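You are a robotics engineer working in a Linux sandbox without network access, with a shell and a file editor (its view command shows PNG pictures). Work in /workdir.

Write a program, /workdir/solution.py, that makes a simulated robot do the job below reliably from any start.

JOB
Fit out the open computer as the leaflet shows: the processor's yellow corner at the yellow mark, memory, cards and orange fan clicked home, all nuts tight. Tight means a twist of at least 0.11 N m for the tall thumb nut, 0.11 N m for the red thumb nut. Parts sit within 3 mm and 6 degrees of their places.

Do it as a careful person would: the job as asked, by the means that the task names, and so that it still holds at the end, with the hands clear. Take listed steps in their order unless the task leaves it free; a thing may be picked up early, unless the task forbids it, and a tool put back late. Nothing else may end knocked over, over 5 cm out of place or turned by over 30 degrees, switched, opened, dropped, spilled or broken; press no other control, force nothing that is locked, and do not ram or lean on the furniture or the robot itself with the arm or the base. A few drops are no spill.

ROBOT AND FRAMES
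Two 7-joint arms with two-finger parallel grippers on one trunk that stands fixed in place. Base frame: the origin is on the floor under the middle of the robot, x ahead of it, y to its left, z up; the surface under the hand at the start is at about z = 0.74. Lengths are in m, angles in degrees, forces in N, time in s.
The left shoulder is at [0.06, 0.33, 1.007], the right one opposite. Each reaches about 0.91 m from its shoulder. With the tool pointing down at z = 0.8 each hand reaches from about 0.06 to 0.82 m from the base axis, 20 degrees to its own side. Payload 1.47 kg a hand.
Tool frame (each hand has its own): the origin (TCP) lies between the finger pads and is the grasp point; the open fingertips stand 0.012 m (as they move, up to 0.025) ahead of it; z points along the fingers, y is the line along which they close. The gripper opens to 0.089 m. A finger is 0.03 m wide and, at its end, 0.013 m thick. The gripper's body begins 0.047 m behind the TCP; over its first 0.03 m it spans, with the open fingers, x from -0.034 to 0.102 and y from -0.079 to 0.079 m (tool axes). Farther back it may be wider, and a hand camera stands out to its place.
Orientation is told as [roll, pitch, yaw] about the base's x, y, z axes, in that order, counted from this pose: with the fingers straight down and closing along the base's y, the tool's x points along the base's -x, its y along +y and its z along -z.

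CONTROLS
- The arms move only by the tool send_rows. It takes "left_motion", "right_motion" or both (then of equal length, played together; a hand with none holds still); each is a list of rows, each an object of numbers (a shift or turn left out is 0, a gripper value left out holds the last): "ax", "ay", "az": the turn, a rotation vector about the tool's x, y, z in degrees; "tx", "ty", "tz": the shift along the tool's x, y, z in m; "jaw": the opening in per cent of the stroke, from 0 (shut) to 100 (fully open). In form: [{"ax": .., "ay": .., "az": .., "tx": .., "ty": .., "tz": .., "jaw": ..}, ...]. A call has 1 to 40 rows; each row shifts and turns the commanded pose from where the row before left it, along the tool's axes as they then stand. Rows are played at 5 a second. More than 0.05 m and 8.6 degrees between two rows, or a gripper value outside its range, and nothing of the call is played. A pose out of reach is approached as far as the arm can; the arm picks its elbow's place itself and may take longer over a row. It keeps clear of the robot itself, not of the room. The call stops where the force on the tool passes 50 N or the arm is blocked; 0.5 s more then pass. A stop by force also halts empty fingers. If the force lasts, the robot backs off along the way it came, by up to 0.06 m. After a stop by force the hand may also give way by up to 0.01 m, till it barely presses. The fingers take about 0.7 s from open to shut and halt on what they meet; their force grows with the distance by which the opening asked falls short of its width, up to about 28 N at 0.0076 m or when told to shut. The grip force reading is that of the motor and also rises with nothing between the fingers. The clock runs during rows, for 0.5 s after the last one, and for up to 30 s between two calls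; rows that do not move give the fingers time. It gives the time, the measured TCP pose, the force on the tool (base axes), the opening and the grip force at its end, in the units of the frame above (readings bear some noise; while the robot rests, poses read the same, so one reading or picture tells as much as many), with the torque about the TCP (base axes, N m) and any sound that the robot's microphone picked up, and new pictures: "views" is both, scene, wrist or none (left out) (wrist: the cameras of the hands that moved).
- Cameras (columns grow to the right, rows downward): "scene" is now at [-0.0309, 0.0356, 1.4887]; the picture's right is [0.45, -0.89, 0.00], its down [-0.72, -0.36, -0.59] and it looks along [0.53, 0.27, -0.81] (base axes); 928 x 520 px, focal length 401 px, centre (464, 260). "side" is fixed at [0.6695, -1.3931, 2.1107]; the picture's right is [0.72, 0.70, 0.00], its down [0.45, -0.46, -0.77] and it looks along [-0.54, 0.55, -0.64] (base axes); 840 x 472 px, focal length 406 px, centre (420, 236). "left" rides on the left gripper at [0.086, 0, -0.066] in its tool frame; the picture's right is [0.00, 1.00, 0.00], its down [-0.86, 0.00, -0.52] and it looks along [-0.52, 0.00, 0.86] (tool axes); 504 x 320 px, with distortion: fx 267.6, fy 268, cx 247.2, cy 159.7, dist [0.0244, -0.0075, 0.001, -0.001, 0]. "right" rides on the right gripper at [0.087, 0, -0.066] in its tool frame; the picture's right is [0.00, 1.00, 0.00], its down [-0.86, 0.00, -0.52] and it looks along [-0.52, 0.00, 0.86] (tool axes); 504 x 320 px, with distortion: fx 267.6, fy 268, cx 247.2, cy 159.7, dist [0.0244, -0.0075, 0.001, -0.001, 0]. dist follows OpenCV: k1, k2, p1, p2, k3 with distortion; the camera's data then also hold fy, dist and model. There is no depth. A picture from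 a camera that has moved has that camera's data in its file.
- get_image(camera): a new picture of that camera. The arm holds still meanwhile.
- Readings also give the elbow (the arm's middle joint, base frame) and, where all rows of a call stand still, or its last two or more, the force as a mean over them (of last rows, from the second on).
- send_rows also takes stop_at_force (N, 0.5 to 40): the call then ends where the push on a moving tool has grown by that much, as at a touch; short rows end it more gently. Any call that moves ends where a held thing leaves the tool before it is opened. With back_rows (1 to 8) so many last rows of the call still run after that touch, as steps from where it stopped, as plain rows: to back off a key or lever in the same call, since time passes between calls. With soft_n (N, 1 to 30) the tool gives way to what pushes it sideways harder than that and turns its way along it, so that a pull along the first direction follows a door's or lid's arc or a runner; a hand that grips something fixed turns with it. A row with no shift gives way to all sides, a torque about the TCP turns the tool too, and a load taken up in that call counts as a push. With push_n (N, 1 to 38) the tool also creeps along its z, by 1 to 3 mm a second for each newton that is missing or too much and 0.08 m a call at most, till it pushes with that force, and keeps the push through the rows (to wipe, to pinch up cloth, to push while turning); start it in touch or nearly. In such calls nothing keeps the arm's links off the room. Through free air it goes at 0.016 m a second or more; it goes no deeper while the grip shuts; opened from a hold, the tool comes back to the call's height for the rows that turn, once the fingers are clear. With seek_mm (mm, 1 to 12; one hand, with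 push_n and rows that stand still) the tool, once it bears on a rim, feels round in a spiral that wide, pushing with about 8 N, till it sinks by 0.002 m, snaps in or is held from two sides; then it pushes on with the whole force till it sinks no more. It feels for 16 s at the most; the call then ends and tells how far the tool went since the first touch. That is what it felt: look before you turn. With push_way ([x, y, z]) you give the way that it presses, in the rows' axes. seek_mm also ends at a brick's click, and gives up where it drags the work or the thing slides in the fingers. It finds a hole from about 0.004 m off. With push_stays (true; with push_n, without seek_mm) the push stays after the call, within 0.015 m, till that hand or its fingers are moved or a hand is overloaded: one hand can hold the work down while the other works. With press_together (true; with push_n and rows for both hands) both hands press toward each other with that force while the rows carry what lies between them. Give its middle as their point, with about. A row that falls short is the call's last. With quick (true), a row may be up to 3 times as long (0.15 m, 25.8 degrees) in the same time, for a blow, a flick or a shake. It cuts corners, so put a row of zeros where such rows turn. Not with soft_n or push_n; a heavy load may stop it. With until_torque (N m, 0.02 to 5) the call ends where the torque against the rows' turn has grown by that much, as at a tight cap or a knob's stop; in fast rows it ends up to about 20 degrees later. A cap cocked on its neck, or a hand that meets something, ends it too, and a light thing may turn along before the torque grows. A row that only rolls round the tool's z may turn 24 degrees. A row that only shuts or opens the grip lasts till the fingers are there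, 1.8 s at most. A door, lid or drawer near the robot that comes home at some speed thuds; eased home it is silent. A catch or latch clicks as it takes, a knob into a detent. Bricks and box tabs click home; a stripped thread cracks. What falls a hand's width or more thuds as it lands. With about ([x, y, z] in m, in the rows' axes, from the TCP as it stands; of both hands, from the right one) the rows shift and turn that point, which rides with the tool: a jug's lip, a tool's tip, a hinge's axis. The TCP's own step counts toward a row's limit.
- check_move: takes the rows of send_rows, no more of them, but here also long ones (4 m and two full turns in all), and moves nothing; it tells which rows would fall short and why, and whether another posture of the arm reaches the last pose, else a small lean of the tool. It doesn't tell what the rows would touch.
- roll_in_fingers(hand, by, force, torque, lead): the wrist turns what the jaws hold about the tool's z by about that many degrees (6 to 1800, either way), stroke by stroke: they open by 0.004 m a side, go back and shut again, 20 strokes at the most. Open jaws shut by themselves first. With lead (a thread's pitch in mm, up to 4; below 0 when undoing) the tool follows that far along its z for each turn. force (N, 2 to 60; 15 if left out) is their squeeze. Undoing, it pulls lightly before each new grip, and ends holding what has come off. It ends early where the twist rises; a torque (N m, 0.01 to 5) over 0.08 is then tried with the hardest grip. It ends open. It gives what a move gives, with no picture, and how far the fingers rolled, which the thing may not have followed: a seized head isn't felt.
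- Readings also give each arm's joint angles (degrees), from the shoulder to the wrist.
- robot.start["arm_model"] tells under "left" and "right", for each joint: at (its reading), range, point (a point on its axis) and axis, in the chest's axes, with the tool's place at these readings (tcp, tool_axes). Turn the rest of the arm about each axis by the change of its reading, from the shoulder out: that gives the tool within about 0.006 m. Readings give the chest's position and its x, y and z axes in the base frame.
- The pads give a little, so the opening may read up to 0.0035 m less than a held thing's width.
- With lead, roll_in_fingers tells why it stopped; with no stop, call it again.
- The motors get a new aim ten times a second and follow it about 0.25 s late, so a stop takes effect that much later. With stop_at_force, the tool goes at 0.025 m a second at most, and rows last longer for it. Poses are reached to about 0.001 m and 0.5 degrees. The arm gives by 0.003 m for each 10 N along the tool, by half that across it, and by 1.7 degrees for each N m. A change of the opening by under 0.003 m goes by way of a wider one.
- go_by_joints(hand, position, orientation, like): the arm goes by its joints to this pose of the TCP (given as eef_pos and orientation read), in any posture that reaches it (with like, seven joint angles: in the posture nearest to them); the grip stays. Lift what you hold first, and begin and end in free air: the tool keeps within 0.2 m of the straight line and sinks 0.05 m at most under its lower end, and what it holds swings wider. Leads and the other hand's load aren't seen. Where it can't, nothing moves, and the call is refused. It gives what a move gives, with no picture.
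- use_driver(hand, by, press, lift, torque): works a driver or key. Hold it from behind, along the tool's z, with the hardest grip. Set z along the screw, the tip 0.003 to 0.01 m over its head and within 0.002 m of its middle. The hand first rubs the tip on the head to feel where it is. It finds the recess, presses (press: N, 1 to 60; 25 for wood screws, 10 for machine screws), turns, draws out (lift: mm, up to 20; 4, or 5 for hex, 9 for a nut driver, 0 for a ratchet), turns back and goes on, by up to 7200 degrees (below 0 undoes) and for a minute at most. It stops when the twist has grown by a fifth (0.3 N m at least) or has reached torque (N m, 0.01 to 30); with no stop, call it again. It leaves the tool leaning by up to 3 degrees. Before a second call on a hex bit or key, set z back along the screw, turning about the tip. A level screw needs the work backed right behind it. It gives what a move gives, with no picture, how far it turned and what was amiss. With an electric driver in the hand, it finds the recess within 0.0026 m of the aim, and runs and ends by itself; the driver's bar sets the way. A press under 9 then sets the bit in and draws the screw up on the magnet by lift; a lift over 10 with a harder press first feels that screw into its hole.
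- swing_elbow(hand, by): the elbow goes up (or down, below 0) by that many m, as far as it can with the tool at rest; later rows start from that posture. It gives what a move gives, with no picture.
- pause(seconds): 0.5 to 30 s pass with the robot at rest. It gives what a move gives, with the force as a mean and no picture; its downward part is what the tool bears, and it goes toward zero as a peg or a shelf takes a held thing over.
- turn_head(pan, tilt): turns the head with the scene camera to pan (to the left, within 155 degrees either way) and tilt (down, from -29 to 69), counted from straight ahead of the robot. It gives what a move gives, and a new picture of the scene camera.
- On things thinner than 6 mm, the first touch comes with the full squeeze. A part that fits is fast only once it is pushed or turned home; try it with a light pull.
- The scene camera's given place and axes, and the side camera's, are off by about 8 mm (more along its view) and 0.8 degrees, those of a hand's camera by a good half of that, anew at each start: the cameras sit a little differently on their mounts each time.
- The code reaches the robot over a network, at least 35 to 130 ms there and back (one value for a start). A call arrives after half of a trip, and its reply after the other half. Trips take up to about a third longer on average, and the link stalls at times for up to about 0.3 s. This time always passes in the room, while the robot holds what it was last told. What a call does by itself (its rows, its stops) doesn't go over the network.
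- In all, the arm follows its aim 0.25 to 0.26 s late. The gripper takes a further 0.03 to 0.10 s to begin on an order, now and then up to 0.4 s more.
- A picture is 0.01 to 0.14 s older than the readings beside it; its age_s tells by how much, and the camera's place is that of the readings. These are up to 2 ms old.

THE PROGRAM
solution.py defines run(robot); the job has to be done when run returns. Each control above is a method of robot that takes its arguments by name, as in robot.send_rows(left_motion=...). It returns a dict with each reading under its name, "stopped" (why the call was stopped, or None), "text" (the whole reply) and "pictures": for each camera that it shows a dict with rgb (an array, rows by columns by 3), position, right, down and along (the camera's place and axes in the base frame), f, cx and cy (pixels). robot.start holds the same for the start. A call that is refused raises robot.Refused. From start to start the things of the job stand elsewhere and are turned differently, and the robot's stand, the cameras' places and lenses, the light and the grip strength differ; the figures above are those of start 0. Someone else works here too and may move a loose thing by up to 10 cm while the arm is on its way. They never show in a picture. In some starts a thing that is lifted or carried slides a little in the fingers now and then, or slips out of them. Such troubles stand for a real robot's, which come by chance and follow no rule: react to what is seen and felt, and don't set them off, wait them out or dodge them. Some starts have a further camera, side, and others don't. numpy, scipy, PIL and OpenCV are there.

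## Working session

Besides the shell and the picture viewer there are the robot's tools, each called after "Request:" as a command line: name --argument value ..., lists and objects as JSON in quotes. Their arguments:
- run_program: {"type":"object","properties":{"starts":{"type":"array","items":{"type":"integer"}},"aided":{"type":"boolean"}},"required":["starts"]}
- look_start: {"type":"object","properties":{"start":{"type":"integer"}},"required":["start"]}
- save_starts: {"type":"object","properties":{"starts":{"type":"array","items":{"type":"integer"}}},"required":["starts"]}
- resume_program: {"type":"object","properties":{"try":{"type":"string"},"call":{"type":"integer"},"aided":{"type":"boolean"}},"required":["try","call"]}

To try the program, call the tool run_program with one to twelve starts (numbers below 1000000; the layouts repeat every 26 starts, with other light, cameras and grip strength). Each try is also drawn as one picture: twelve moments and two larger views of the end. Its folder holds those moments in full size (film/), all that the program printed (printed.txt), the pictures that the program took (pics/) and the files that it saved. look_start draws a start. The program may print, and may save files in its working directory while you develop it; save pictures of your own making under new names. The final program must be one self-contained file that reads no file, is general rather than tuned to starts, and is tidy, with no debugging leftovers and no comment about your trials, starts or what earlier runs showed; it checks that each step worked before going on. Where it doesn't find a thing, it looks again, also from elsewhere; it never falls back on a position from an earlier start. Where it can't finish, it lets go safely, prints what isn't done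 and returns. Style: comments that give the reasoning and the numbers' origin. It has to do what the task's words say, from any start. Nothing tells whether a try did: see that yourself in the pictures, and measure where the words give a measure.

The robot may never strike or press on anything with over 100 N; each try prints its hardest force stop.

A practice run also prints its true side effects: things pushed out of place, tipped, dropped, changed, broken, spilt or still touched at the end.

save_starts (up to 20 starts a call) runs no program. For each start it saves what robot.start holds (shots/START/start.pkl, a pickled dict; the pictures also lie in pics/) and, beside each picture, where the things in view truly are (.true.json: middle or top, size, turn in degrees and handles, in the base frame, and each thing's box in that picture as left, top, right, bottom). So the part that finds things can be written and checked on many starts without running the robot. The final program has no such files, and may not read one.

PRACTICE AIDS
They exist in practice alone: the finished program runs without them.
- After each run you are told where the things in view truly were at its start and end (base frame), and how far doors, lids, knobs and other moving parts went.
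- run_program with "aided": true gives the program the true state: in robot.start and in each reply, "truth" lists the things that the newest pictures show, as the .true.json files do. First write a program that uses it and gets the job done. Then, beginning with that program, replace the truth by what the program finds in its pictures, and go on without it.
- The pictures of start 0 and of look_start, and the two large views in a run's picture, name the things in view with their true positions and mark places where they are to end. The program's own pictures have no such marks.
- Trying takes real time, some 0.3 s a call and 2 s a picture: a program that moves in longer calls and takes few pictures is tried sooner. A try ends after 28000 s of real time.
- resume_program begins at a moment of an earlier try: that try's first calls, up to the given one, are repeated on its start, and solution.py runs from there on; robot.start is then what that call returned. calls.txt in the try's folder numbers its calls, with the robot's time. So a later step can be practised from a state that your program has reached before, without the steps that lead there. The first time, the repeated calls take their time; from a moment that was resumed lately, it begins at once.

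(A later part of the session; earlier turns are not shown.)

```bash
cd /workdir; cat src/62_eyes.py src/70_plan.py
```

```text
# --------------------------------------------------------------------- looking
# How far a thing may be from where it is thought to be, in mm and degrees.  Neighbouring edge
# points err alike, so a spread that is to hold its own against them is a quarter of the true one.
STILL = np.array([4, 4, 0.2, 0.3, 0.3, 4])  # measured before, and not touched since
GRIPPED = np.array([0.2, 0.05, 0.2, 0.1, 0.5, 0.1])  # in the tool's axes, as the fingers shut on it
SLID = np.array([1.5, 0.1, 3, 0.3, 5, 0.3])  # the pads fix all but two slides and a swing
SLIDES = np.array([(x, 0, z, 0, swing, 0) for x, z, swing in (
    (0, 0, 0), (0, 6, 0), (0, 12, 0), (6, 0, 0), (-6, 0, 0), (0, 2, 10), (0, 2, -10))], float)
SEATED = np.array([0.5, 0.5, 0.05, 0.1, 0.1, 1])
ON_STUD = np.array([0.1, 0.1, 2, 0.1, 0.1, 0.1])
DRIFT = np.array([1.5, 1.5, 0.01, 0.002, 0.002, 0.5])  # the case stands loose and creeps as parts go in


def upright(thing):
    """Of the poses in which a part looks alike, the one with z most nearly up; a lying nut gets a level y."""
    if thing.model not in KINDS:
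        return thing.T
    kind = KINDS[thing.model]
    T = max(thing.T @ kind.twins, key=lambda T: T[2, 2])
    return T @ spin(Z, np.degrees(np.arctan2(T[2, 1], T[2, 0]))) if kind.round and abs(T[2, 2]) < 0.99 else T


class Eyes:
    """Takes pictures with the hand cameras and keeps the bench's things up to date by them."""

    def __init__(self, bench):
        self.bench = bench

    def look(self, hand):
        picture = hand.picture()
        tools = {h: h.tool for h in self.bench.hands}
        # The picture and the readings each tell the tool's pose with a noise of their own.
        tools[hand] = nudged(hand.tool, difference(camera_pose(picture) @ inverse(MOUNT), hand.tool) / 2)
        robot = Solids.join([part for h, T in tools.items() for part in (
            fingers(h.width).at(T), palm(h.width).at(T), h.arm.solids(h.joints))] + [CAMERA.at(tools[self.bench.other(hand)])])
        robot.half = robot.half + 1
        view = View(picture, hand, tools, robot, hand.mount)
        view.gain = hand.gain
        return view

    def look_at(self, hand, spots, distance):
        """One view of each spot, from directions that differ and that nothing blocks."""
        turns, scales = np.tile(VIEW_TURNS, (3, 1, 1)), np.repeat([1, 1.25, 1.6], len(VIEW_TURNS))
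        sight = (turns @ hand.mount)[:, :3, :3] @ unit(Z - 0.15 * Y)  # the fingers hide the picture's foot
        fixed, views = self.bench.obstacles(), []
        for spot in spots:
            tools = shifted(turns, spot - (distance * scales)[:, None] * sight - turns[:, :3, :3] @ hand.mount[:3, 3])
            joints, strain = hand.arm.postures(tools)
            cost = (strain + np.abs(joints - hand.joints).max(2) / 150).min(1) + 3 * scales
            cost += RANDOM.random(len(cost)) / 2  # so that a second look round differs from the first
            cost[clearance(hand.body(), tools, Solids.join([CLUTTER, fixed])) < 15] = np.inf
            cost += 2 * (clearance(box(ANY, 1, 1, 1), pose(spot - 30 * sight), fixed, -200 * sight) < 0)
            for view in views:
                toward = view.camera[:3, 3] - spot
                apart = norm(unit(toward) + sight) + norm(view.camera[:3, 0] - (tools @ hand.mount)[:, :3, 0]) / 4
                cost += 3 * np.exp(-(apart / 0.6) ** 2) * (norm(toward) < 1.5 * distance)
            for k in np.argsort(cost)[:min(np.isfinite(cost).sum(), 4)]:
                try:
                    self.bench.travel(hand, tools[k])
                except Mishap:
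                    continue
                views.append(self.look(hand))
                break
        return views

    def cover(self, hand):
        """Views of the table as far as the hand sees it, row by row; each shows about 560 x 360 mm."""
        bench = self.bench
        xs, ys = (np.linspace(a + 70, b - 80, n) for (a, b), n in ((bench.x, 3), (bench.y, 6)))
        spots = np.array([(x, y, TABLE) for k, y in enumerate(ys) for x in xs[::(-1) ** k]])
        spots = spots[(norm(spots - hand.arm.shoulder) < 1000) & (spots[:, 1] < hand.arm.shoulder[1] + 500)]
        return self.look_at(hand, [spot for spot in spots if not bench.under_leaflet(spot)], 290)

    def identify(self, views, wanted, near=None, patient=True):
        """Search the views for those of the things that are lost, all over the table or `near` a spot.

        The clearest finds are taken first, and the pixels that they explain count no more.  Later
        rounds go through the table in bands, as a false trail in one could outweigh a faint true one.
        """
        bench = self.bench
        x, y = (bench.x + (-30, 30), bench.y + (-30, 30)) if near is None else near[:2, None] + (-170, 170)
        canvases = [Canvas(view, bench.known) for view in views]
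        for least, floating, bands in ((0.55, 8, 1), (0.45, 8, 4), (0.33, 25, 3))[:2 + patient]:
            for thing in [t for t in wanted if t.T is None and t.seat is None]:
                model, seeds = thing.model, [] if thing.last is None else [*thing.last @ spin(Z, (0, 180))]
                if model in RACK_SLOTS and bench.rack.T is not None:
                    seeds += [slot for T in bench.rack.T @ spin(Z, (0, 180)) for slot in T @ RACK_SLOTS[model]]
                finds = []
                for band in itertools.pairwise(np.linspace(*y, 1 + (bands if model.loose and near is None else 1))):
                    # The leaflet leans against the wall at the back.
                    found, like, met = search(model, canvases, bench.known, x + (300 * (model is LEAFLET), 0), band,
                                              [T for T in seeds if band[0] < T[1, 3] < band[1]])
                    plausible = (like > 0.3 * (met < 0.55) and -10 < gap_of(found, bench.known) < floating
                                 and not bench.under_leaflet(found.T[:3, 3]))
                    if plausible and met > least if model.loose else met > 0.2 or like > 0.8 and met > 0.1:
                        finds.append((met, found))
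                if finds:
                    met, found = max(finds, key=lambda find: find[0])
                    thing.T = upright(found)
                    thing.sure = not model.loose or met > 0.6 and thing.T[2, 2] > 0.9995 and model.radius > 30
                    for canvas in canvases:
                        canvas.paint(thing, keep=True)

    def survey(self):
        """Find the table, the case and everything else, and calibrate the cameras on them."""
        bench, hand = self.bench, self.bench.left
        views = []
        for goal in OVERVIEW:
            bench.travel(hand, goal)
            views.append(self.look(hand))
        hand.gain[:] = balance(views)
        bench.set_table(find_table(views))
        self.identify(views, [bench.leaflet])
        views += self.cover(hand)
        self.identify(views[:3] + views[3::4], [bench.case])
        if bench.case.T is None:
            raise Mishap('the case is nowhere to be seen')
        close = self.look_at(hand, apply(bench.case.T, np.array([(-90, 40, 0), (-90, -60, 0), (60, -60, 0), (60, 60, 0)])), 260)
        fit([bench.case], views[:3] + close, bench.known, [LEVEL], (16, 12, 8, 5), calibrate=True)
        fit([bench.case], views + close, bench.known, [LEVEL], (6, 4, 3, 2), shaky=True, calibrate=True)
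        bench.set_table(find_table(views + close))
        bench.leaflet.lose()
        self.identify(views, bench.things, patient=False)
        self.settle_rack(views)
        things = bench.known[1:]
        fit(things, views + close, bench.known, [freedom(t) for t in things], (3, 2), shaky=True, calibrate=True)
        # The right camera is calibrated on what the left one has measured.
        corner = min(apply(bench.case.T, CASE.corners * (0.7, 0.7, 0)), key=lambda p: norm(p - bench.right.arm.shoulder))
        more = self.cover(bench.right) + self.look_at(bench.right, corner + np.array([120 * X, 0 * X]), 280)
        bench.right.gain[:] = balance(more)
        things = [t for t in things if t is not bench.leaflet]
        fit(things, more, bench.known, [STILL / 20] * len(things), (12, 8, 5, 3, 2), shaky=True, calibrate=True)
        self.identify(views + more, bench.things)

    def settle_rack(self, views):
        """The rack shows best once the parts in it are explained; their slots tell which way it is turned."""
        bench, rack = self.bench, self.bench.rack
        if rack.T is not None:
            rack.lose()
        self.identify(views, [rack])
        if rack.T is not None:
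            rack.T = max(rack.T @ spin(Z, (0, 180)), key=lambda T: sum(
                norm((T @ RACK_SLOTS[t.model] - t.T)[:, :3, 3]).min() < 20 for t in bench.known if t.model in RACK_SLOTS))
            refit(rack, views, bench.known)

    def review(self, views):
        """Mark as lost the things whose colours are plainly missing where they should show."""
        bench = self.bench
        canvases = [Canvas(view, bench.known) for view in views]
        for thing in bench.known:
            if (thing.model.loose or thing.model in (RACK, PEG_BOARD)) and not thing.hand and thing.seat is None:
                _, like, pixels = np.sum([c.paint(thing) for c in canvases], 0)
                if like < -0.5 * pixels - 100:
                    thing.lose()

    def measure(self, thing, views):
        """Fit a thing anew to close views; if it does not show in them where it was, it is lost."""
        bench = self.bench
        thing.lose()
        found, like, met = polish(thing.model, thing.last[None], [Canvas(v, bench.known) for v in views], bench.known)
        if thing.model.loose:
            met = settle(found, views, bench.known)
        if met > 0.5 and like > 0 or met > 0.35 and like > 0.5:
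            thing.T, thing.sure, thing.views = upright(found), True, views

    def look_round(self, spots, distance):
        """Views of the spots by the left hand, unless only the right is free or it is much nearer."""
        hand = min(self.bench.hands, key=lambda h: norm(spots[0] - h.arm.shoulder) + 80 * (h.name == 'right') + FAR * bool(h.load))
        return self.look_at(hand, spots, distance)

    def inspect(self, thing):
        """Measure a thing closely from three sides; if it is not there, search round about, then everywhere."""
        bench, views = self.bench, []
        if thing.T is not None:
            views = self.look_round([thing.T[:3, 3]] * 3, 220 + thing.model.radius / 2 * (not thing.model.loose))
            self.measure(thing, views)
        if thing.T is None and thing.last is not None:
            spot = np.append(thing.last[:2, 3], TABLE + 20)
            views += self.look_round(spot + 40 * np.array([X, Y, -X, -Y]), 300)
            self.review(views)
            self.identify(views, bench.things, spot)
        if thing.T is None:
            views = [view for hand in bench.hands if not hand.load for view in self.cover(hand)]
            self.review(views)
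            self.identify(views, bench.things)
        if thing.T is None:
            raise Mishap(f'the {thing.model.name} is nowhere to be seen')

    def locate(self, thing, views):
        """Measure anew a thing that should be where it was; the newest view must show it there."""
        bench, first = self.bench, thing.T
        if thing.hand:
            return self.locate_held(thing, views)
        spread = DRIFT if thing is bench.case else STILL
        share, count = fit([thing], views[-1:], bench.known, [spread], (8, 5, 3, 2))
        if share * count < 0.25 * count - (20 if thing is bench.case else 2):  # a load may hide nearly all of the case
            thing.T, thing.sure = first, False
            raise Mishap(f'the {thing.model.name} is not where it was')
        thing.T = first
        if thing.views and thing.model.loose:
            settle(thing, thing.views + views, bench.known)
        else:
            fit([thing], views, bench.known, [spread], (8, 5, 3, 2), shaky=True)
        bench.carry_seated()

    def locate_held(self, thing, views):
        """A held thing sits as it was gripped, unless it plainly fits better where it may have slid to."""
        first, known, reaches = thing.T, self.bench.known, (12, 8, 5, 3, 2)
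        share = fit([thing], views, known, [GRIPPED], reaches, shaky=True)[0]
        if share < 0.6 or stray(thing, first) > 2.5:
            options = [(first, GRIPPED, 1.2)] + [(T, SLID, 1) for T in nudged(first, SLIDES)]
            if best_fit(thing, views, known, options, reaches, shaky=True) < 0.25:
                thing.T = first

    def locate_seated(self, thing, views, home):
        """A part that was let go in its place is there, unless it plainly fits better otherwise."""
        bench = self.bench
        fit([bench.case], views, bench.known, [DRIFT], (8, 5, 3, 2), shaky=True)
        bench.carry_seated()
        T = min(bench.case.T @ home @ KINDS[thing.model].turns, key=lambda T: stray(thing, T))
        return best_fit(thing, views, bench.known, [(T, SEATED, 1.15), (T, LOOSE / 4, 1), (thing.T, LOOSE / 4, 1)])

    def inspect_seated(self, thing, home):
        """Measure from three sides a part that should be in its place or nearly so."""
        views = self.look_round([thing.T[:3, 3]] * 3, 220)
        if self.locate_seated(thing, views, home) > 0.4:
            thing.sure = True
        else:
            self.measure(thing, views)

    def locate_nut(self, nut, views, home):
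        """Measure how far down its stud a nut is."""
        bench = self.bench
        self.locate(bench.case, views)
        best_fit(nut, views, bench.known, [(bench.case.T @ shifted(home, up * Z), ON_STUD, 1) for up in (0, 3, 6)])
        nut.seat = inverse(bench.case.T) @ nut.T
# ------------------------------------------------------------------- planning
# Costs are in points; one point is about as bad as 30 degrees of lean or a gap of only 2 mm.
PUT_DOWN, OTHER_HAND, FAILED = 6, 1, 4


def gaps(tools, width, fixed):
    """The room for a gripper that comes and goes open along its axis, and shut straight up.

    Moves are guarded, so the last 3 mm along the fingers need not be free.
    """
    tools = tools @ pose(-3 * Z)
    return np.minimum(clearance(gripper(width + 6), tools, fixed, -150 * tools[:, :3, 2], 8),
                      clearance(gripper(width), tools, fixed, 150 * Z, 8))


def ease(parts, grips, fixed, hands=(), lean=58):
    """The cost of taking or leaving a part at these poses by these grips: for each hand, or for any."""
    tools = parts @ grips['T']
    shape, widths = tools.shape[:-2], np.broadcast_to(grips['width'], tools.shape[:-2]).ravel()
    lever = norm((tools @ pose(15 * Z) - parts)[..., :2, 3]).ravel()
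    tools = tools.reshape(-1, 4, 4)
    tilt = angle(tools[:, :3, 2], -Z)
    cost = np.where(tilt < lean + 7, (tilt / 30) ** 2 + lever / 25, np.inf)
    reach = [np.maximum(hand.arm.excess(tools)[0], hand.arm.excess(shifted(tools, 35 * Z))[0]) < 0 for hand in hands]
    for width in np.unique(widths):
        some = np.flatnonzero(np.isfinite(cost) & (widths == width) & (np.any(reach, 0) if hands else True))
        gap = gaps(tools[some], width, fixed)
        cost[some] += np.where(gap < -0.5, np.inf, np.interp(gap, (0, 2, 6), (4, 1, 0)))
    costs = np.where(reach, cost, np.inf) if hands else cost[None]
    for hand, cost in zip(hands, costs):
        some = np.flatnonzero(np.isfinite(cost))
        if len(some):
            T = tools[some]
            ends = [hand.arm.within_reach(end) for end in (shifted(T, 120 * Z), T @ pose(-150 * Z))]
            joints, strain = hand.arm.course(T, *ends)
            wrists = hand.arm.links(joints[:, 0])[:, 5]
            cost[some] += np.where(clearance(hand.arm.limbs[5], wrists, fixed, -200 * T[:, :3, 2], 8) < 8, np.inf, strain.min(1))
    return costs.reshape(len(costs), *shape)


def apart(grip, grips):
    """The cost of a second hand taking the part by each of the grips while the first has it by `grip`."""
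    gap = np.full(len(grips), -1.0)
    for width in np.unique(grips['width']):
        some = np.flatnonzero((grips['width'] == width) & (angle(grips['T'][:, :3, 2], grip['T'][:3, 2]) > 55))
        gap[some] = clearance(gripper(width + 9), grips['T'][some], gripper(grip['width'] + 7).at(grip['T']), enough=8)
    return np.where(gap < 1, np.inf, np.interp(gap, (1, 3, 8), (4, 1.5, 0)))


def grip_of(hand):
    """The grip by which the hand has its load: the planned one, unless the load has plainly slid."""
    grip, slid = hand.grip[None].copy(), hand.load.T @ hand.grip['T']
    if norm(slid[:3, 3]) > 4 or norm(turn_of(slid)) > 7:
        grip['T'] = inverse(hand.load.T)
    return grip


class Plan:
    """What it costs to get a part to its home from each grip of each hand, by value iteration.

    From a grip, the part can be put in, put down on the table to be gripped anew, or handed over.
    """

    def __init__(self, bench, model, home):
        self.bench, self.model, self.kind, self.home = bench, model, KINDS[model], home
        self.grips = self.kind.grips
        self.hand_over = 6 + 400 / model.radius  # the smaller the part, the less room there is for two grippers
        self.inserts, self.rests = self.insert_costs(self.grips).min(1), self.rest_costs(self.grips)
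        self.iterate()

    def insert_costs(self, grips):
        """By hand, by the turn in which the part goes in, and by grip."""
        bench = self.bench
        fixed = bench.obstacles(*(t for t in bench.known if t.model.loose and t.seat is None and t.model is self.model))
        homes = shifted(bench.case.T @ self.home @ self.kind.turns, self.kind.fall * Z)
        return ease(homes[:, None], grips, fixed, bench.hands, self.kind.lean)

    def rest_costs(self, grips):
        """By the side on which the part lies on a bare table, and by grip."""
        return ease(shifted(self.kind.rests, Z)[:, None], grips, FLOOR)[0]

    def iterate(self):
        fresh = self.grips['cost'] + np.array([[0], [OTHER_HAND]])
        self.onward = fresh + self.inserts  # for each hand that has just taken each grip
        for _ in range(3):
            self.regrip = PUT_DOWN + (self.rests + self.onward.min(0)).min(1, keepdims=True)
            value = np.minimum(self.inserts, (self.rests + self.regrip).min(0))
            if self.kind.pairs is not None:
                value = np.minimum(value, self.hand_over + (self.kind.pairs + self.onward[::-1, None]).min(2))
            self.onward = fresh + value

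    def allow_handover(self):
        """The table of all pairs of grips takes seconds, so it is only made when it is needed."""
        if self.kind.pairs is None:
            self.kind.pairs = np.array([apart(grip, self.grips) for grip in self.grips], np.float32)
            self.iterate()

    def doubts(self, thing):
        """Extra cost for each hand's grips that are like ones which have failed on this thing."""
        cost = np.zeros(self.onward.shape)
        for hand, grip in thing.failed:
            unlike = np.min([norm((self.grips['T'] - T)[:, :3].reshape(-1, 12) * np.tile([1, 1, 1, 0.03], 3))
                             for T in grip['T'] @ spin(Z, (0, 180))], 0)
            cost[self.bench.hands.index(hand)] += FAILED * np.exp(-(unlike / 0.4) ** 2)
        return cost

    def pick(self, thing, *without, aside=False):
        """The cheapest cost, hand and grip to take the thing: to go home, or only to be put `aside`."""
        bench = self.bench
        onward = self.doubts(thing) + (self.grips['cost'] + self.rests.min(0) if aside else self.onward)
        some = np.flatnonzero(np.isfinite(onward.min(0)))
        grips = np.tile(self.grips[some], (6 if self.kind.round else 1, 1))  # a nut can be gripped at any spin
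        grips['T'] = spin(Z, 5 * np.arange(len(grips))[:, None]) @ grips['T']
        cost = onward[:, None, some] + ease(thing.T, grips, bench.obstacles(thing, *without), bench.hands)
        h, *g = np.unravel_index(cost.argmin(), cost.shape)
        return cost.min(), bench.hands[h], grips[tuple(g)]

    def spot(self, hand, aside=False):
        """The cost and pose of the best place on the table to put the hand's load down."""
        bench, grip, thing = self.bench, grip_of(hand), hand.load
        costs = self.rest_costs(grip)[:, 0] + (0 if aside else self.regrip[:, 0])
        best = np.inf, None
        fixed = bench.obstacles()
        grid = floor_grid(bench.x + (50, -50), bench.y + (50, -50), 25).reshape(-1, 3) * (1, 1, 0)
        for r in np.argsort(costs)[:3]:
            if costs[r] >= best[0] - 2:
                break
            parts = (pose(grid)[:, None] @ spin(Z, range(0, 360, 30)) @ self.kind.rests[r]).reshape(-1, 4, 4)
            parts = parts[hand.arm.excess(parts @ grip['T'])[0] < -5]
            corners = apply(parts, self.model.corners)[..., :2]
            edge = np.minimum(corners - (bench.x[0], bench.y[0]), (bench.x[1], bench.y[1]) - corners).min((1, 2))
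            room = clearance(self.model.solids, parts, fixed[fixed.corners()[..., 2].max(1) > TABLE + 1], 100 * Z, 50)
            cost = (PUT_DOWN + np.interp(room, (7, 15, 50), (99, 1.5, 0)) + np.interp(edge, (10, 20, 70), (99, 1.5, 0))
                    + norm((parts - hand.tool)[:, :2, 3]) / 600)
            # What it costs to go on from there is bounded by reach alone, and the most promising are worked out.
            onward = (self.doubts(thing) + self.onward) * (not aside)
            some = np.argsort(self.rests[r] + onward.min(0))[:40]
            tools = parts[:, None] @ self.grips['T'][some]
            bound = cost + np.min([np.where(h.arm.excess(tools)[0] < -5, (self.rests[r] + o)[some], 50).min(1)
                                   for h, o in zip(bench.hands, onward)], 0) + self.rest_costs(grip)[r, 0]
            for few in np.array_split(np.argsort(bound)[:1500], 25):
                if not len(few) or bound[few[0]] > min(best[0] - 1, 90):
                    break
                total = cost[few] + ease(shifted(parts[few], Z), grip, fixed, [hand])[0]
                few, total = few[total < best[0]], total[total < best[0]]
                total += (ease(parts[few, None], self.grips[some], fixed, bench.hands) + onward[:, None, some]).min((0, 2))
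                if len(few) and total.min() < min(best[0], 90):
                    best = total.min(), parts[few[total.argmin()]]
        return best

    def meeting(self, giver):
        """The cost of handing the load over, the pose of the part for it, and the taker's grip.

        The tools point at each other across the robot's y axis, over the table and not high above it.
        """
        bench, held, taker = self.bench, grip_of(giver)[0], self.bench.other(giver)
        costs = self.hand_over + apart(held, self.grips) + (self.onward + self.doubts(giver.load))[bench.hands.index(taker)]
        fixed = Solids.join([CLUTTER, bench.obstacles()])
        spots = pose([(max(bench.x[0] + 130, 440), y, HIGH + z) for y in (20, 120) for z in (70, 130)])
        turns = (spots[:, None, None] @ spin(Z, (0, 30, -30))[:, None] @ spin(Y, range(0, 360, 30))).reshape(-1, 4, 4)
        best = np.inf, None, None
        for g in np.argsort(costs)[:12]:
            if costs[g] >= best[0] - 1.5:
                break
            grip = self.grips[g]
            across = unit(grip['T'][:3, 2] - held['T'][:3, 2]) * (1 if giver is bench.left else -1)
            parts = turns @ inverse(frame(unit(np.cross(across, (0.36, 0.48, 0.8))), across))
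            cost, arms = costs[g] + (parts[:, 2, 3] - HIGH) / 200, []
            for hand, G in ((giver, held), (taker, grip)):
                tools = parts @ G['T']
                joints, strain = hand.arm.course(tools, tools @ pose(-APART * Z))
                cost += strain.min(1) + (1 + tools[:, 2, 2]) + 99 * (hand.arm.excess(tools)[0] > 0)
                cost += 99 * (clearance(gripper(G['width']), tools, fixed, -APART * tools[:, :3, 2]) < 12)
                arms.append([(hand.arm, q) for q in joints[range(len(parts)), strain.argmin(1)]])
            for k in np.argsort(cost)[:10]:
                one, two = (arm.solids(q) for arm, q in (a[k] for a in arms))
                if cost[k] < min(best[0], 90) and clearance(one, np.eye(4), two)[0] > 20:
                    best = cost[k], parts[k], grip
        return best
```

```bash
cd /workdir; cat src/35_fit.py; cat dev/hooks.py; cat dev/ls.sh; cat dev/mode_steps.py; cat dev/rp.py
```

```text
def outline(view, thing, solids, owner):
    """The thing's edges that show in the view between two shades: points, normals and the shades."""
    model, T = thing.model, inverse(view.camera) @ thing.place(view.tools)
    points, ways = [apply(T, model.edge_point)], [model.edge_way @ T[:3, :3].T]
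    rods = model.solids[model.solids.kind == ROD].at(T)
    axis, middle, radius = rods.T[:, :3, 2], rods.T[:, :3, 3], rods.half[:, :1]
    side = np.cross(axis, middle)
    sine = np.minimum(radius / (norm(side)[:, None] + 1e-9), 1)
    for sign, share in itertools.product((-1, 1), (-0.8, -0.4, 0, 0.4, 0.8)):  # where sight grazes a rod
        out = sign * np.sqrt(1 - sine ** 2) * unit(side) + sine * np.cross(axis, unit(side))
        points.append(middle + radius * out + share * rods.half[:, 2:] * axis)
        ways.append(axis)
    points, ways = np.vstack(points), np.vstack(ways)
    pixels = view.project(points)
    along = view.project(points + 0.1 * ways) - pixels
    keep = np.flatnonzero((points[:, 2] > 20) & view.inside(pixels, 6)
                          & (norm(along) * points[:, 2] > 0.025 * view.focal[0]))
    keep = keep[cast(view.rays(pixels[keep]), solids)[0] > points[keep, 2] - 0.7]
    points, pixels, normals = points[keep], pixels[keep], unit(along[keep])[:, ::-1] * (1, -1)
    probes = pixels + np.array([-0.3, -1.8, 0.3, 1.8])[:, None, None] * normals
    _, hit, shades = (a.reshape(4, -1) for a in view.render(probes.reshape(-1, 2), solids))
    keep = ((shades[0] == shades[1]) & (shades[2] == shades[3]) & (shades[0] != shades[2])
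            & ((np.append(owner, -1)[hit] != owner[-1]) & (shades // 2 != PRINT // 2)).all(0))
    return apply(inverse(T), points[keep]), normals[keep], shades[::2, keep]


def find_edges(view, pixels, normals, shades, reach):
    """How far along each normal, up to `reach` pixels, the picture has that edge, and how clearly."""
    steps = np.arange(-reach - 3, reach + 4)
    line = pixels[:, None] + steps[:, None] * normals[:, None]
    aside = normals[:, None, ::-1] * (1, -1)
    colour = sum(cv2.remap(view.rgb, (line + k * aside).astype(np.float32), None, cv2.INTER_LINEAR,
                           borderMode=cv2.BORDER_REPLICATE) * (view.gain / 3) for k in (-1, 0, 1))
    slope = norm(colour[:, 2:] - colour[:, :-2])[:, 1:-1]
    codes = colour_codes(colour)
    lean = np.clip(LIKE[codes, shades[0][:, None]].astype(float) - LIKE[codes, shades[1][:, None]], -3, 3)
    change = (lean[:, :-6] + lean[:, 1:-5] - lean[:, 5:-1] - lean[:, 6:]) / 2
    before, peak, after = slope[:, :-2], slope[:, 1:-1], slope[:, 2:]
    clear = ((peak >= before) & (peak > after)) * peak ** 2 / (peak ** 2 + 15 ** 2) / (1 + np.exp(1.5 - change))
    pick = np.arange(len(pixels)), (clear / (1 + (steps[3:-3] / reach) ** 2)).argmax(1)
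    fraction = (after - before)[pick] / (2 * (2 * peak - before - after)[pick] + 1e-6)
    return steps[3:-3][pick[1]] + np.clip(fraction, -0.5, 0.5), clear[pick]


LOOSE = np.array([10, 10, 10, 10, 10, 10.0])
PLUMB = np.array([10, 10, 10, 0.002, 0.002, 10])
LEVEL = np.array([10, 10, 0.01, 0.002, 0.002, 10])
READING = 0.4  # scatter of a view's position: the mean of two readings that scatter by 0.55


def fit(things, views, others, spreads=None, reaches=(6, 4, 3, 2), shaky=False, calibrate=False):
    """Move the things until their edges lie on those in the views (Gauss-Newton).

    `spreads` tell how far each thing may be from where it now is (mm and degrees).  With
    `shaky` each view may shift by the noise of its reading, and with `calibrate` the
    camera's mount is fitted too.  Returns the share of edge points that were met, and their number.
    """
    count, first = len(things), [t.T for t in things]
    known = things + [t for t in others if t not in things and t.T is not None]
    spread = np.concatenate([*(spreads or [LOOSE] * count), [5, 5, 5, 1, 1, 1] if calibrate else [1e-4] * 6,
                             [READING if shaky else 1e-4] * 3 * len(views)])
    moved = np.concatenate([np.zeros(6 * count + 6), *(view.shift * shaky for view in views)])
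    for reach in reaches:
        seen = []
        for v, view in enumerate(views):
            solids, owner = view.scene(known)
            seen += [(k, v, *outline(view, t, solids, owner)) for k, t in enumerate(things)]
        for _ in range(2):
            met, H, g = np.zeros(2), np.diag(spread ** -2.0), -moved / spread ** 2
            for k, v, points, normals, shades in seen:
                if not len(points):
                    continue
                view, thing = views[v], things[k]
                T = thing.place(view.tools)
                p = apply(inverse(view.camera) @ T, points)
                miss, clear = find_edges(view, view.project(p), normals, shades, reach)
                weight = clear / (1 + (3 * miss / reach) ** 2) ** 2
                # Met is within the 0.7 pixels that an edge is found to and the 0.25 mm that a model is good to.
                met += np.sum((np.abs(miss) < 0.7 + 0.25 * view.focal[0] / p[:, 2]) & (clear > 0.2)), len(points)
                pull = normals * view.focal / p[:, 2:]  # pixels along the normal for each mm
                pull = np.column_stack([pull, -np.sum(pull * p[:, :2], 1) / p[:, 2]])
                world = pull @ view.camera[:3, :3].T
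                own = world @ (T @ inverse(thing.T))[:3, :3]
                tool = -pull @ view.mount[:3, :3].T
                J = np.hstack([own, np.radians(np.cross(points @ thing.T[:3, :3].T, own)),
                               tool, np.radians(np.cross(p @ view.mount[:3, :3].T, tool)),
                               -world * (thing.hand != view.hand)])
                at = np.r_[6 * k:6 * k + 6, 6 * count:6 * count + 6, 6 * count + 6 + 3 * v + np.arange(3)]
                H[np.ix_(at, at)] += J.T @ (J * weight[:, None])
                g[at] += J.T @ (weight * miss)
            for k, thing in enumerate(things):  # what is nearly on the table rests on it, if only by a corner
                if thing.hand is None and thing.model.loose and (height := lowest(thing.model, thing.T) - TABLE) < 1.5:
                    J = (lowest(thing.model, nudged(thing.T, np.eye(6) / 2)) - lowest(thing.model, nudged(thing.T, -np.eye(6) / 2)))
                    H[6 * k:6 * k + 6, 6 * k:6 * k + 6] += 20 * np.outer(J, J)
                    g[6 * k:6 * k + 6] -= 20 * height * J
            moved += (step := np.linalg.solve(H, g))
            for k, thing in enumerate(things):
                thing.T = nudged(first[k], moved[6 * k:6 * k + 6])
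            if calibrate:
                views[0].mount[:] = nudged(views[0].mount, step[6 * count:6 * count + 6])
            for view, shift in zip(views, step[6 * count + 6:].reshape(-1, 3)):
                view.tools[view.hand][:3, 3] += shift
                view.shift += shift
    return met[0] / (met[1] + 5), met[1]


def best_fit(thing, views, others, options, reaches=(6, 4, 3, 2), shaky=False):
    """Fit the thing from each option of pose, spread and favour; returns the share of edges met.

    The freer a fit, the more edges it meets by chance, so their number is weighed by the favour.
    """
    results = []
    for thing.T, spread, favour in options:
        share, count = fit([thing], views, others, [spread], reaches, shaky)
        results.append((favour * share * (count + 5), share, thing.T))
    _, share, thing.T = max(results, key=lambda result: result[0])
    return share


# ======================================================== development hooks (not in the final program)
import os, pickle, time, traceback, builtins
np.set_printoptions(precision=1, suppress=True, linewidth=200)
_ST = int(os.getcwd().rsplit('start', 1)[1].split('_')[0])
_LOG, _REC = open('log.txt', 'w'), open('rec.pkl', 'wb')
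class _G: t = 0; calls = 0; truth = []; views = 0; depth = 0; met = []; bench = None; short = []; side = None
def _log(*a): builtins.print(f'{_G.t:6.1f} c{time.process_time():4.0f} #{_G.calls:<4}' + '  ' * _G.depth, *a, file=_LOG, flush=True)
def _rec(*a): pickle.dump(a, _REC); _REC.flush()
def print(*s):
    s = ' '.join(s)
    _log('PRINT', s)
    _G.short.append(f'[{_G.t:.0f} ' + s.split(': ', 1)[-1].replace('the ', '')[:60] + ']')
def _arr(s): return s.T, s.half, s.kind, s.paint
def _state():
    b = _G.bench
    return dict(things=[(t.model.name, t.T, t.hand and t.hand.name, t.seat, t.sure, t.last) for t in b.things], tviews=[[v.id for v in t.views] for t in b.things], x=b.x, y=b.y, room=_arr(b.room),
                mounts={h.name: h.mount.copy() for h in b.hands}, gains={h.name: h.gain.copy() for h in b.hands}, calls=_G.calls, t=_G.t,
                hands={h.name: (h.aim, h.grip, MOUNT) for h in b.hands}, readings={k: v for k, v in b.left.readings.items() if k not in ('pictures', 'truth')})
def _versus(t):
    if t.T is None: return 'LOST'
    T = _G.bench.place(t); n = 'open computer case' if t.model is CASE else t.model.name
    c = [l for l in _G.truth if l['name'] == n]; tilt = angle(T[:3, 2], Z); yaw = np.degrees(np.arctan2(T[1, 0], T[0, 0]))
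    if not c: return f'at {T[:3, 3]} yaw {yaw:.0f} tilt {tilt:.0f}'
    l = min(c, key=lambda l: norm(np.array(l['centre']) * 1e3 - T[:3, 3]))
    d = T[:3, 3] - np.array(l['centre']) * 1e3 + (47 * Z if t.model is CASE else 0)
    return f"err {d} yaw {yaw:.0f}/{l['yaw']:.0f} tilt {tilt:.0f}/{l['tilt']}" + (' BAD' if norm(d) > 3.2 else '')
class _Robot:
    def __init__(s, r): s.r, s.start, s.Refused = r, r.start, r.Refused
    def __getattr__(s, name):
        def call(**a):
            try: out = getattr(s.r, name)(**a)
            except s.Refused as e:
                _G.calls += 1; _log('REFUSED', name, str(e)[:100], np.array(a.get('position', 0)) * 1e3, np.array(a.get('orientation', 0)), np.array(a.get('like', 0)).round()); raise
            _G.calls += 1
            if name == 'get_image':
                _G.truth = out.get('truth') or []; return out
            t0, _G.t = _G.t, out['time_s']
            h = a.get('hand') or ('left' if 'left_motion' in a else 'right'); rows = a.get(h + '_motion', [])
            what = ' '.join(f'{k}={v}' for k, v in a.items() if k in ('stop_at_force', 'push_n', 'seek_mm', 'soft_n', 'by', 'torque'))
            d = np.sum([[r.get(k, 0) for k in ('tx', 'ty', 'tz')] for r in rows], 0) * 1e3 if rows else ''
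            jaw = [round(r['jaw'] * .89, 1) for r in rows if 'jaw' in r] or ''
            text = [x for x in out['text'].split('\n') if not x.startswith(('left joints', 'right joints', 'left_', 'right_', 'time_s', 'chest', 'head', 'truth', 'It is shown'))]
            _log('.', name[:2], h[0], len(rows) or '', d, jaw, what, '->', np.array(out[h + '_eef_pos']) * 1e3, np.array(out[h + '_orientation']), 'F', np.array(out[h + '_force']),
                 f"w{out[h + '_width'] * 1e3:.1f} dt{_G.t - t0:.1f}", 'STOP' if out['stopped'] else '', ' | '.join(text)[:260])
            return out
        return call
def _wrap(cls, name, before=None, after=None):
    f = getattr(cls, name)
    def g(self, *a, **k):
        if before: before(*a)
        _G.depth += 1
        try: out = f(self, *a, **k)
        finally: _G.depth -= 1
        if after: after(out, *a)
        return out
    setattr(cls, name, g)
_fit = fit
def fit(*a, **k):
    out = _fit(*a, **k); _G.met.append(out); return out
_search = search
def search(model, *a):
    found, like, met = out = _search(model, *a)
    _log('search', model.name, f'like {like:.2f} met {met:.2f} gap {gap_of(found, _G.bench.known):.0f}', _versus(found)); return out
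def _looked(v, hand):
    v.id = _G.views; _G.views += 1
    _rec('view', v.id, dict(hand=hand.name, tools={h.name: T.copy() for h, T in v.tools.items()}, grippers=_arr(v.grippers), focal=v.focal, centre=v.centre,
                            png=cv2.imencode('.png', v.rgb, [cv2.IMWRITE_PNG_COMPRESSION, 1])[1], truth=_G.truth, calls=_G.calls))
    _log('view', v.id, hand.name)
_ix = lambda t: _G.bench.things.index(t)
_tilt = lambda T: f'{angle(T[:3, 2], -Z):.0f}'
_wrap(Eyes, 'look', None, _looked)
def _locating(name):
    f = getattr(Eyes, name)
    def g(self, t, views, *a):
        _G.met = []; T0 = t.T; _rec(name, _ix(t), [v.id for v in views], a, _state())
        try: return f(self, t, views, *a)
        finally: _log(name, t.model.name, 'held' if t.hand else '', [v.id for v in views], 'met', ' '.join(f'{m[0] * 100:.0f}' for m in _G.met[-9:]), f'of {_G.met[-1][1] if _G.met else 0:.0f}',
                      *(('moved', (t.T - T0)[:3, 3], turn_of(t.T @ inverse(T0))) if t.T is not None else ()), _versus(t))
    setattr(Eyes, name, g)
for _n in ('locate', 'locate_seated', 'locate_nut', 'measure'): _locating(_n)
_wrap(Eyes, 'identify', lambda views, wanted, near=None, patient=1: (_rec('identify', [_ix(t) for t in wanted], [v.id for v in views], near, _state()), _log('identify', [v.id for v in views], near)))
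_wrap(Eyes, 'inspect', lambda t: (_rec('inspect', _ix(t), _G.views, None, _state()), _log('INSPECT', t.model.name)), lambda out, t: _log('inspected', t.model.name, t.sure, _versus(t)))
_wrap(Eyes, 'survey', None, lambda out: _rec('surveyed', _state()))
def _act(s): _G.short.append(s); _log(s.upper()); _rec('act', s, _state())
_wrap(Worker, 'take', lambda h, t, g: (_act(('>' if t.hand else t.model.name[:4] + ':') + h.name[0].upper() + _tilt(_G.bench.place(t) @ g['T'])), _log('grip', g['T'][:3, 1:].T.ravel(), g['width'])))
_wrap(Worker, 'put_down', lambda h, p: _act('v' + _tilt(p @ inverse(h.load.T))))
_wrap(Worker, 'insert', lambda h, p: _act('i' + _tilt(_G.bench.case.T @ p @ inverse(h.load.T))))
_wrap(Worker, 'press', lambda *a: _act('press'))
_wrap(Worker, 'screw', lambda *a: _act('s'), lambda out, *a: _log('screwed', out))
_wrap(Worker, 'unscrew', lambda *a: _act('unscrew'))
_wrap(Worker, 'recover', lambda *a: _log('RECOVER'))
_wrap(Worker, 'fit_part', lambda m, h: (_log('=====', m.name), _rec('step', m.name, _state())))
_wrap(Worker, 'is_home', None, lambda out, t, home: _log('is_home', out, *_G.worker.miss(t, home)))
_init = Worker.__init__
def _winit(self, robot): _init(self, robot); _G.bench, _G.worker = self.bench, self
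Worker.__init__ = _winit
_run = run
def run(robot):
    robot = _Robot(robot)
    try: dev_run(robot)
    except Exception: _log(traceback.format_exc()); _G.short.append('EXC ' + ' | '.join(traceback.format_exc().strip().split('\n')[-4:])[-300:])
    if _G.bench: _rec('end', _state())
    builtins.print(f't {_G.t:.0f} cpu {time.process_time():.0f} views {_G.views}', ' '.join(_G.short)[:900])
def dev_run(robot): _run(robot)
#!/bin/bash
# ls.sh START t0 t1 [width] [run]: terse log
/workdir/dev/lg.sh ${5:-022}_start$1 $2 $3 400 | grep -av "locate case\|RECOVER\| identify \| INSPECT\| held \[" | sed -E 's/ moved \[[^]]*\] \[[^]]*\]//; s/ dt[0-9.]+//; s/STOP stopped in row ([0-9]+) \((left|right) hand\):?/row\1/; s/the (left|right) tool went since the first touch/went/; s/^([0-9]+) \. se /\1 /; s/ \[0\. 0\. 0\.\]//; s/([0-9])\.[0-9]?([] ])/\1\2/g; s/-0([] ])/0\1/g' | cut -c1-${4:-150}
MISHAPS = 5
def dev_run(robot):
    w = Worker(robot); w.eyes.survey()
    _G.short.append('lost:' + ','.join(t.model.name[:4] for t in w.bench.things if t.T is None))
    for k in DEV_STEPS(_ST):
        try: w.do(k)
        except Mishap as m:
            print('FAIL ' + str(m)); w.stand_clear()
            if k < 4: DEV_SKIP.update(range(5))
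            if k == 14: DEV_SKIP.update((15, 16))
    w.stand_clear()
DEV_SKIP = set()
def DEV_STEPS(st):
    for k in WANTED(st):
        if k not in DEV_SKIP: yield k
"""offline replay of recorded tries"""
import sys; sys.path.insert(0,'/workdir/dev')
from fake import *
import glob
def events(run):
    f=open(glob.glob(f'/workdir/runs/{run}*/rec.pkl')[0] if not os.path.exists(f'/workdir/runs/{run}/rec.pkl') else f'/workdir/runs/{run}/rec.pkl','rb'); out=[]
    while True:
        try: out.append(pickle.load(f))
        except (EOFError,pickle.UnpicklingError): return out
class Try:
    def __init__(s,run):
        s.ev=events(run); s.raw={e[1]:e[2] for e in s.ev if e[0]=='view'}
        s.r=Fake(); s.w=Worker(s.r); s.b=s.w.bench; s.eyes=s.w.eyes; s.H=s.r.hands={h.name:h for h in s.b.hands}; s.cache={}
    def find(s,kind): return [e for e in s.ev if e[0]==kind]
    def restore(s,st):
        b=s.b; b.things=[]
        for n,T,h,seat,sure,last in st['things']:
            m=MODELS[n] if n!='table' else Model('table',[box(CLOTH,st['x'],st['y'],(TABLE-25,TABLE))],1,loose=False)
            t=Thing(m,T); t.seat,t.sure,t.last=seat,sure,last; t.hand=h and s.H[h]; b.things.append(t)
        b.case,b.rack,b.leaflet=(next(t for t in b.things if t.model is m) for m in (CASE,RACK,LEAFLET))
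        b.x=None; b.set_table(b.things.pop(0))
        b.left.readings.update(st['readings'])
        for n,h in s.H.items():
            h.mount[:]=st['mounts'][n]; h.gain[:]=st['gains'][n]; h.aim,h.grip,h.nominal=st['hands'][n]; h.mount[:]=MOUNT@inverse(h.nominal)@h.mount; h.load=next((t for t in b.things if t.hand is h),None)
            s.r.cmd[n]=h.aim; s.r.q[n]=h.joints; s.r.w[n]=h.width
        s.cache={}
        for t,ids in zip(b.things,st.get('tviews',[])): t.views=s.views(ids)
        return s
    def view(s,i):
        if i not in s.cache:
            d=s.raw[i]; v=View.__new__(View); v.hand=s.H[d['hand']]; v.tools={s.H[k]:T.copy() for k,T in d['tools'].items()}; v.grippers=Solids(*d['grippers']); v.tools[v.hand]=v.tools[v.hand]@v.hand.nominal@inverse(MOUNT)
            v.mount,v.gain,v.focal,v.centre=v.hand.mount,v.hand.gain,d['focal'],d['centre']; v.rgb=cv2.imdecode(d['png'],1); v.size=np.array(v.rgb.shape[1::-1]); v.truth=d['truth']; v.shift=np.zeros(3); v.id=i; s.cache[i]=v
        return s.cache[i]
    def views(s,ids): return [s.view(i) for i in ids]
    def of(s,m): return [t for t in s.b.things if t.model is m]
    def show(s,ids,thing=None,pad=20,scale=3,cols=3,edges=True,out='/workdir/tmp/a.png'):
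        sheet(s.crops(ids,thing,pad,scale,edges),cols,out,1,ids)
    def crops(s,ids,thing=None,pad=20,scale=3,edges=True):
        return [overlay(v,s.b.known,scale=scale,crop=thing and crop_of(v,thing,pad),edges=edges) for v in s.views(ids)]
def why(t,thing,home=None):
    """which test rejects the grips"""
    b=t.b; plan=Plan(b,thing.model,dict(STEPS)[thing.model] if home is None else home); g=plan.grips
    tools=thing.T@g['T']; tilt=angle(tools[:,:3,2],-Z)
    print(thing.model.name,'at',thing.T[:3,3],'grips',len(g),'finite onward',np.isfinite(plan.onward).sum(1),'finite inserts',np.isfinite(plan.inserts).sum(1),'min',plan.inserts.min(1))
    ok=np.flatnonzero(tilt<65); ex=np.array([np.maximum(h.arm.excess(tools)[0],h.arm.excess(shifted(tools,35*Z))[0]) for h in b.hands])
    others=[('room%d'%i,b.room[i:i+1]) for i in range(len(b.room))]+[(o.model.name,o.model.solids.at(o.T)) for o in b.known if o is not thing and not o.hand]
    rows=[]
    for k in ok:
        gs=[(gaps(tools[k:k+1],g['width'][k],s)[0],n) for n,s in others]; rows.append((tilt[k],ex[:,k],min(gs),plan.onward[:,k],g['width'][k]))
    for r in sorted(rows,key=lambda r:r[0]+max(r[1].min(),0)+10*max(-r[2][0],0))[:8]: print('  tilt %.0f'%r[0],'excess',r[1].round(),'gap %.1f'%r[2][0],r[2][1],'onward',r[3].round(1),'w',r[4])
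    return plan
```

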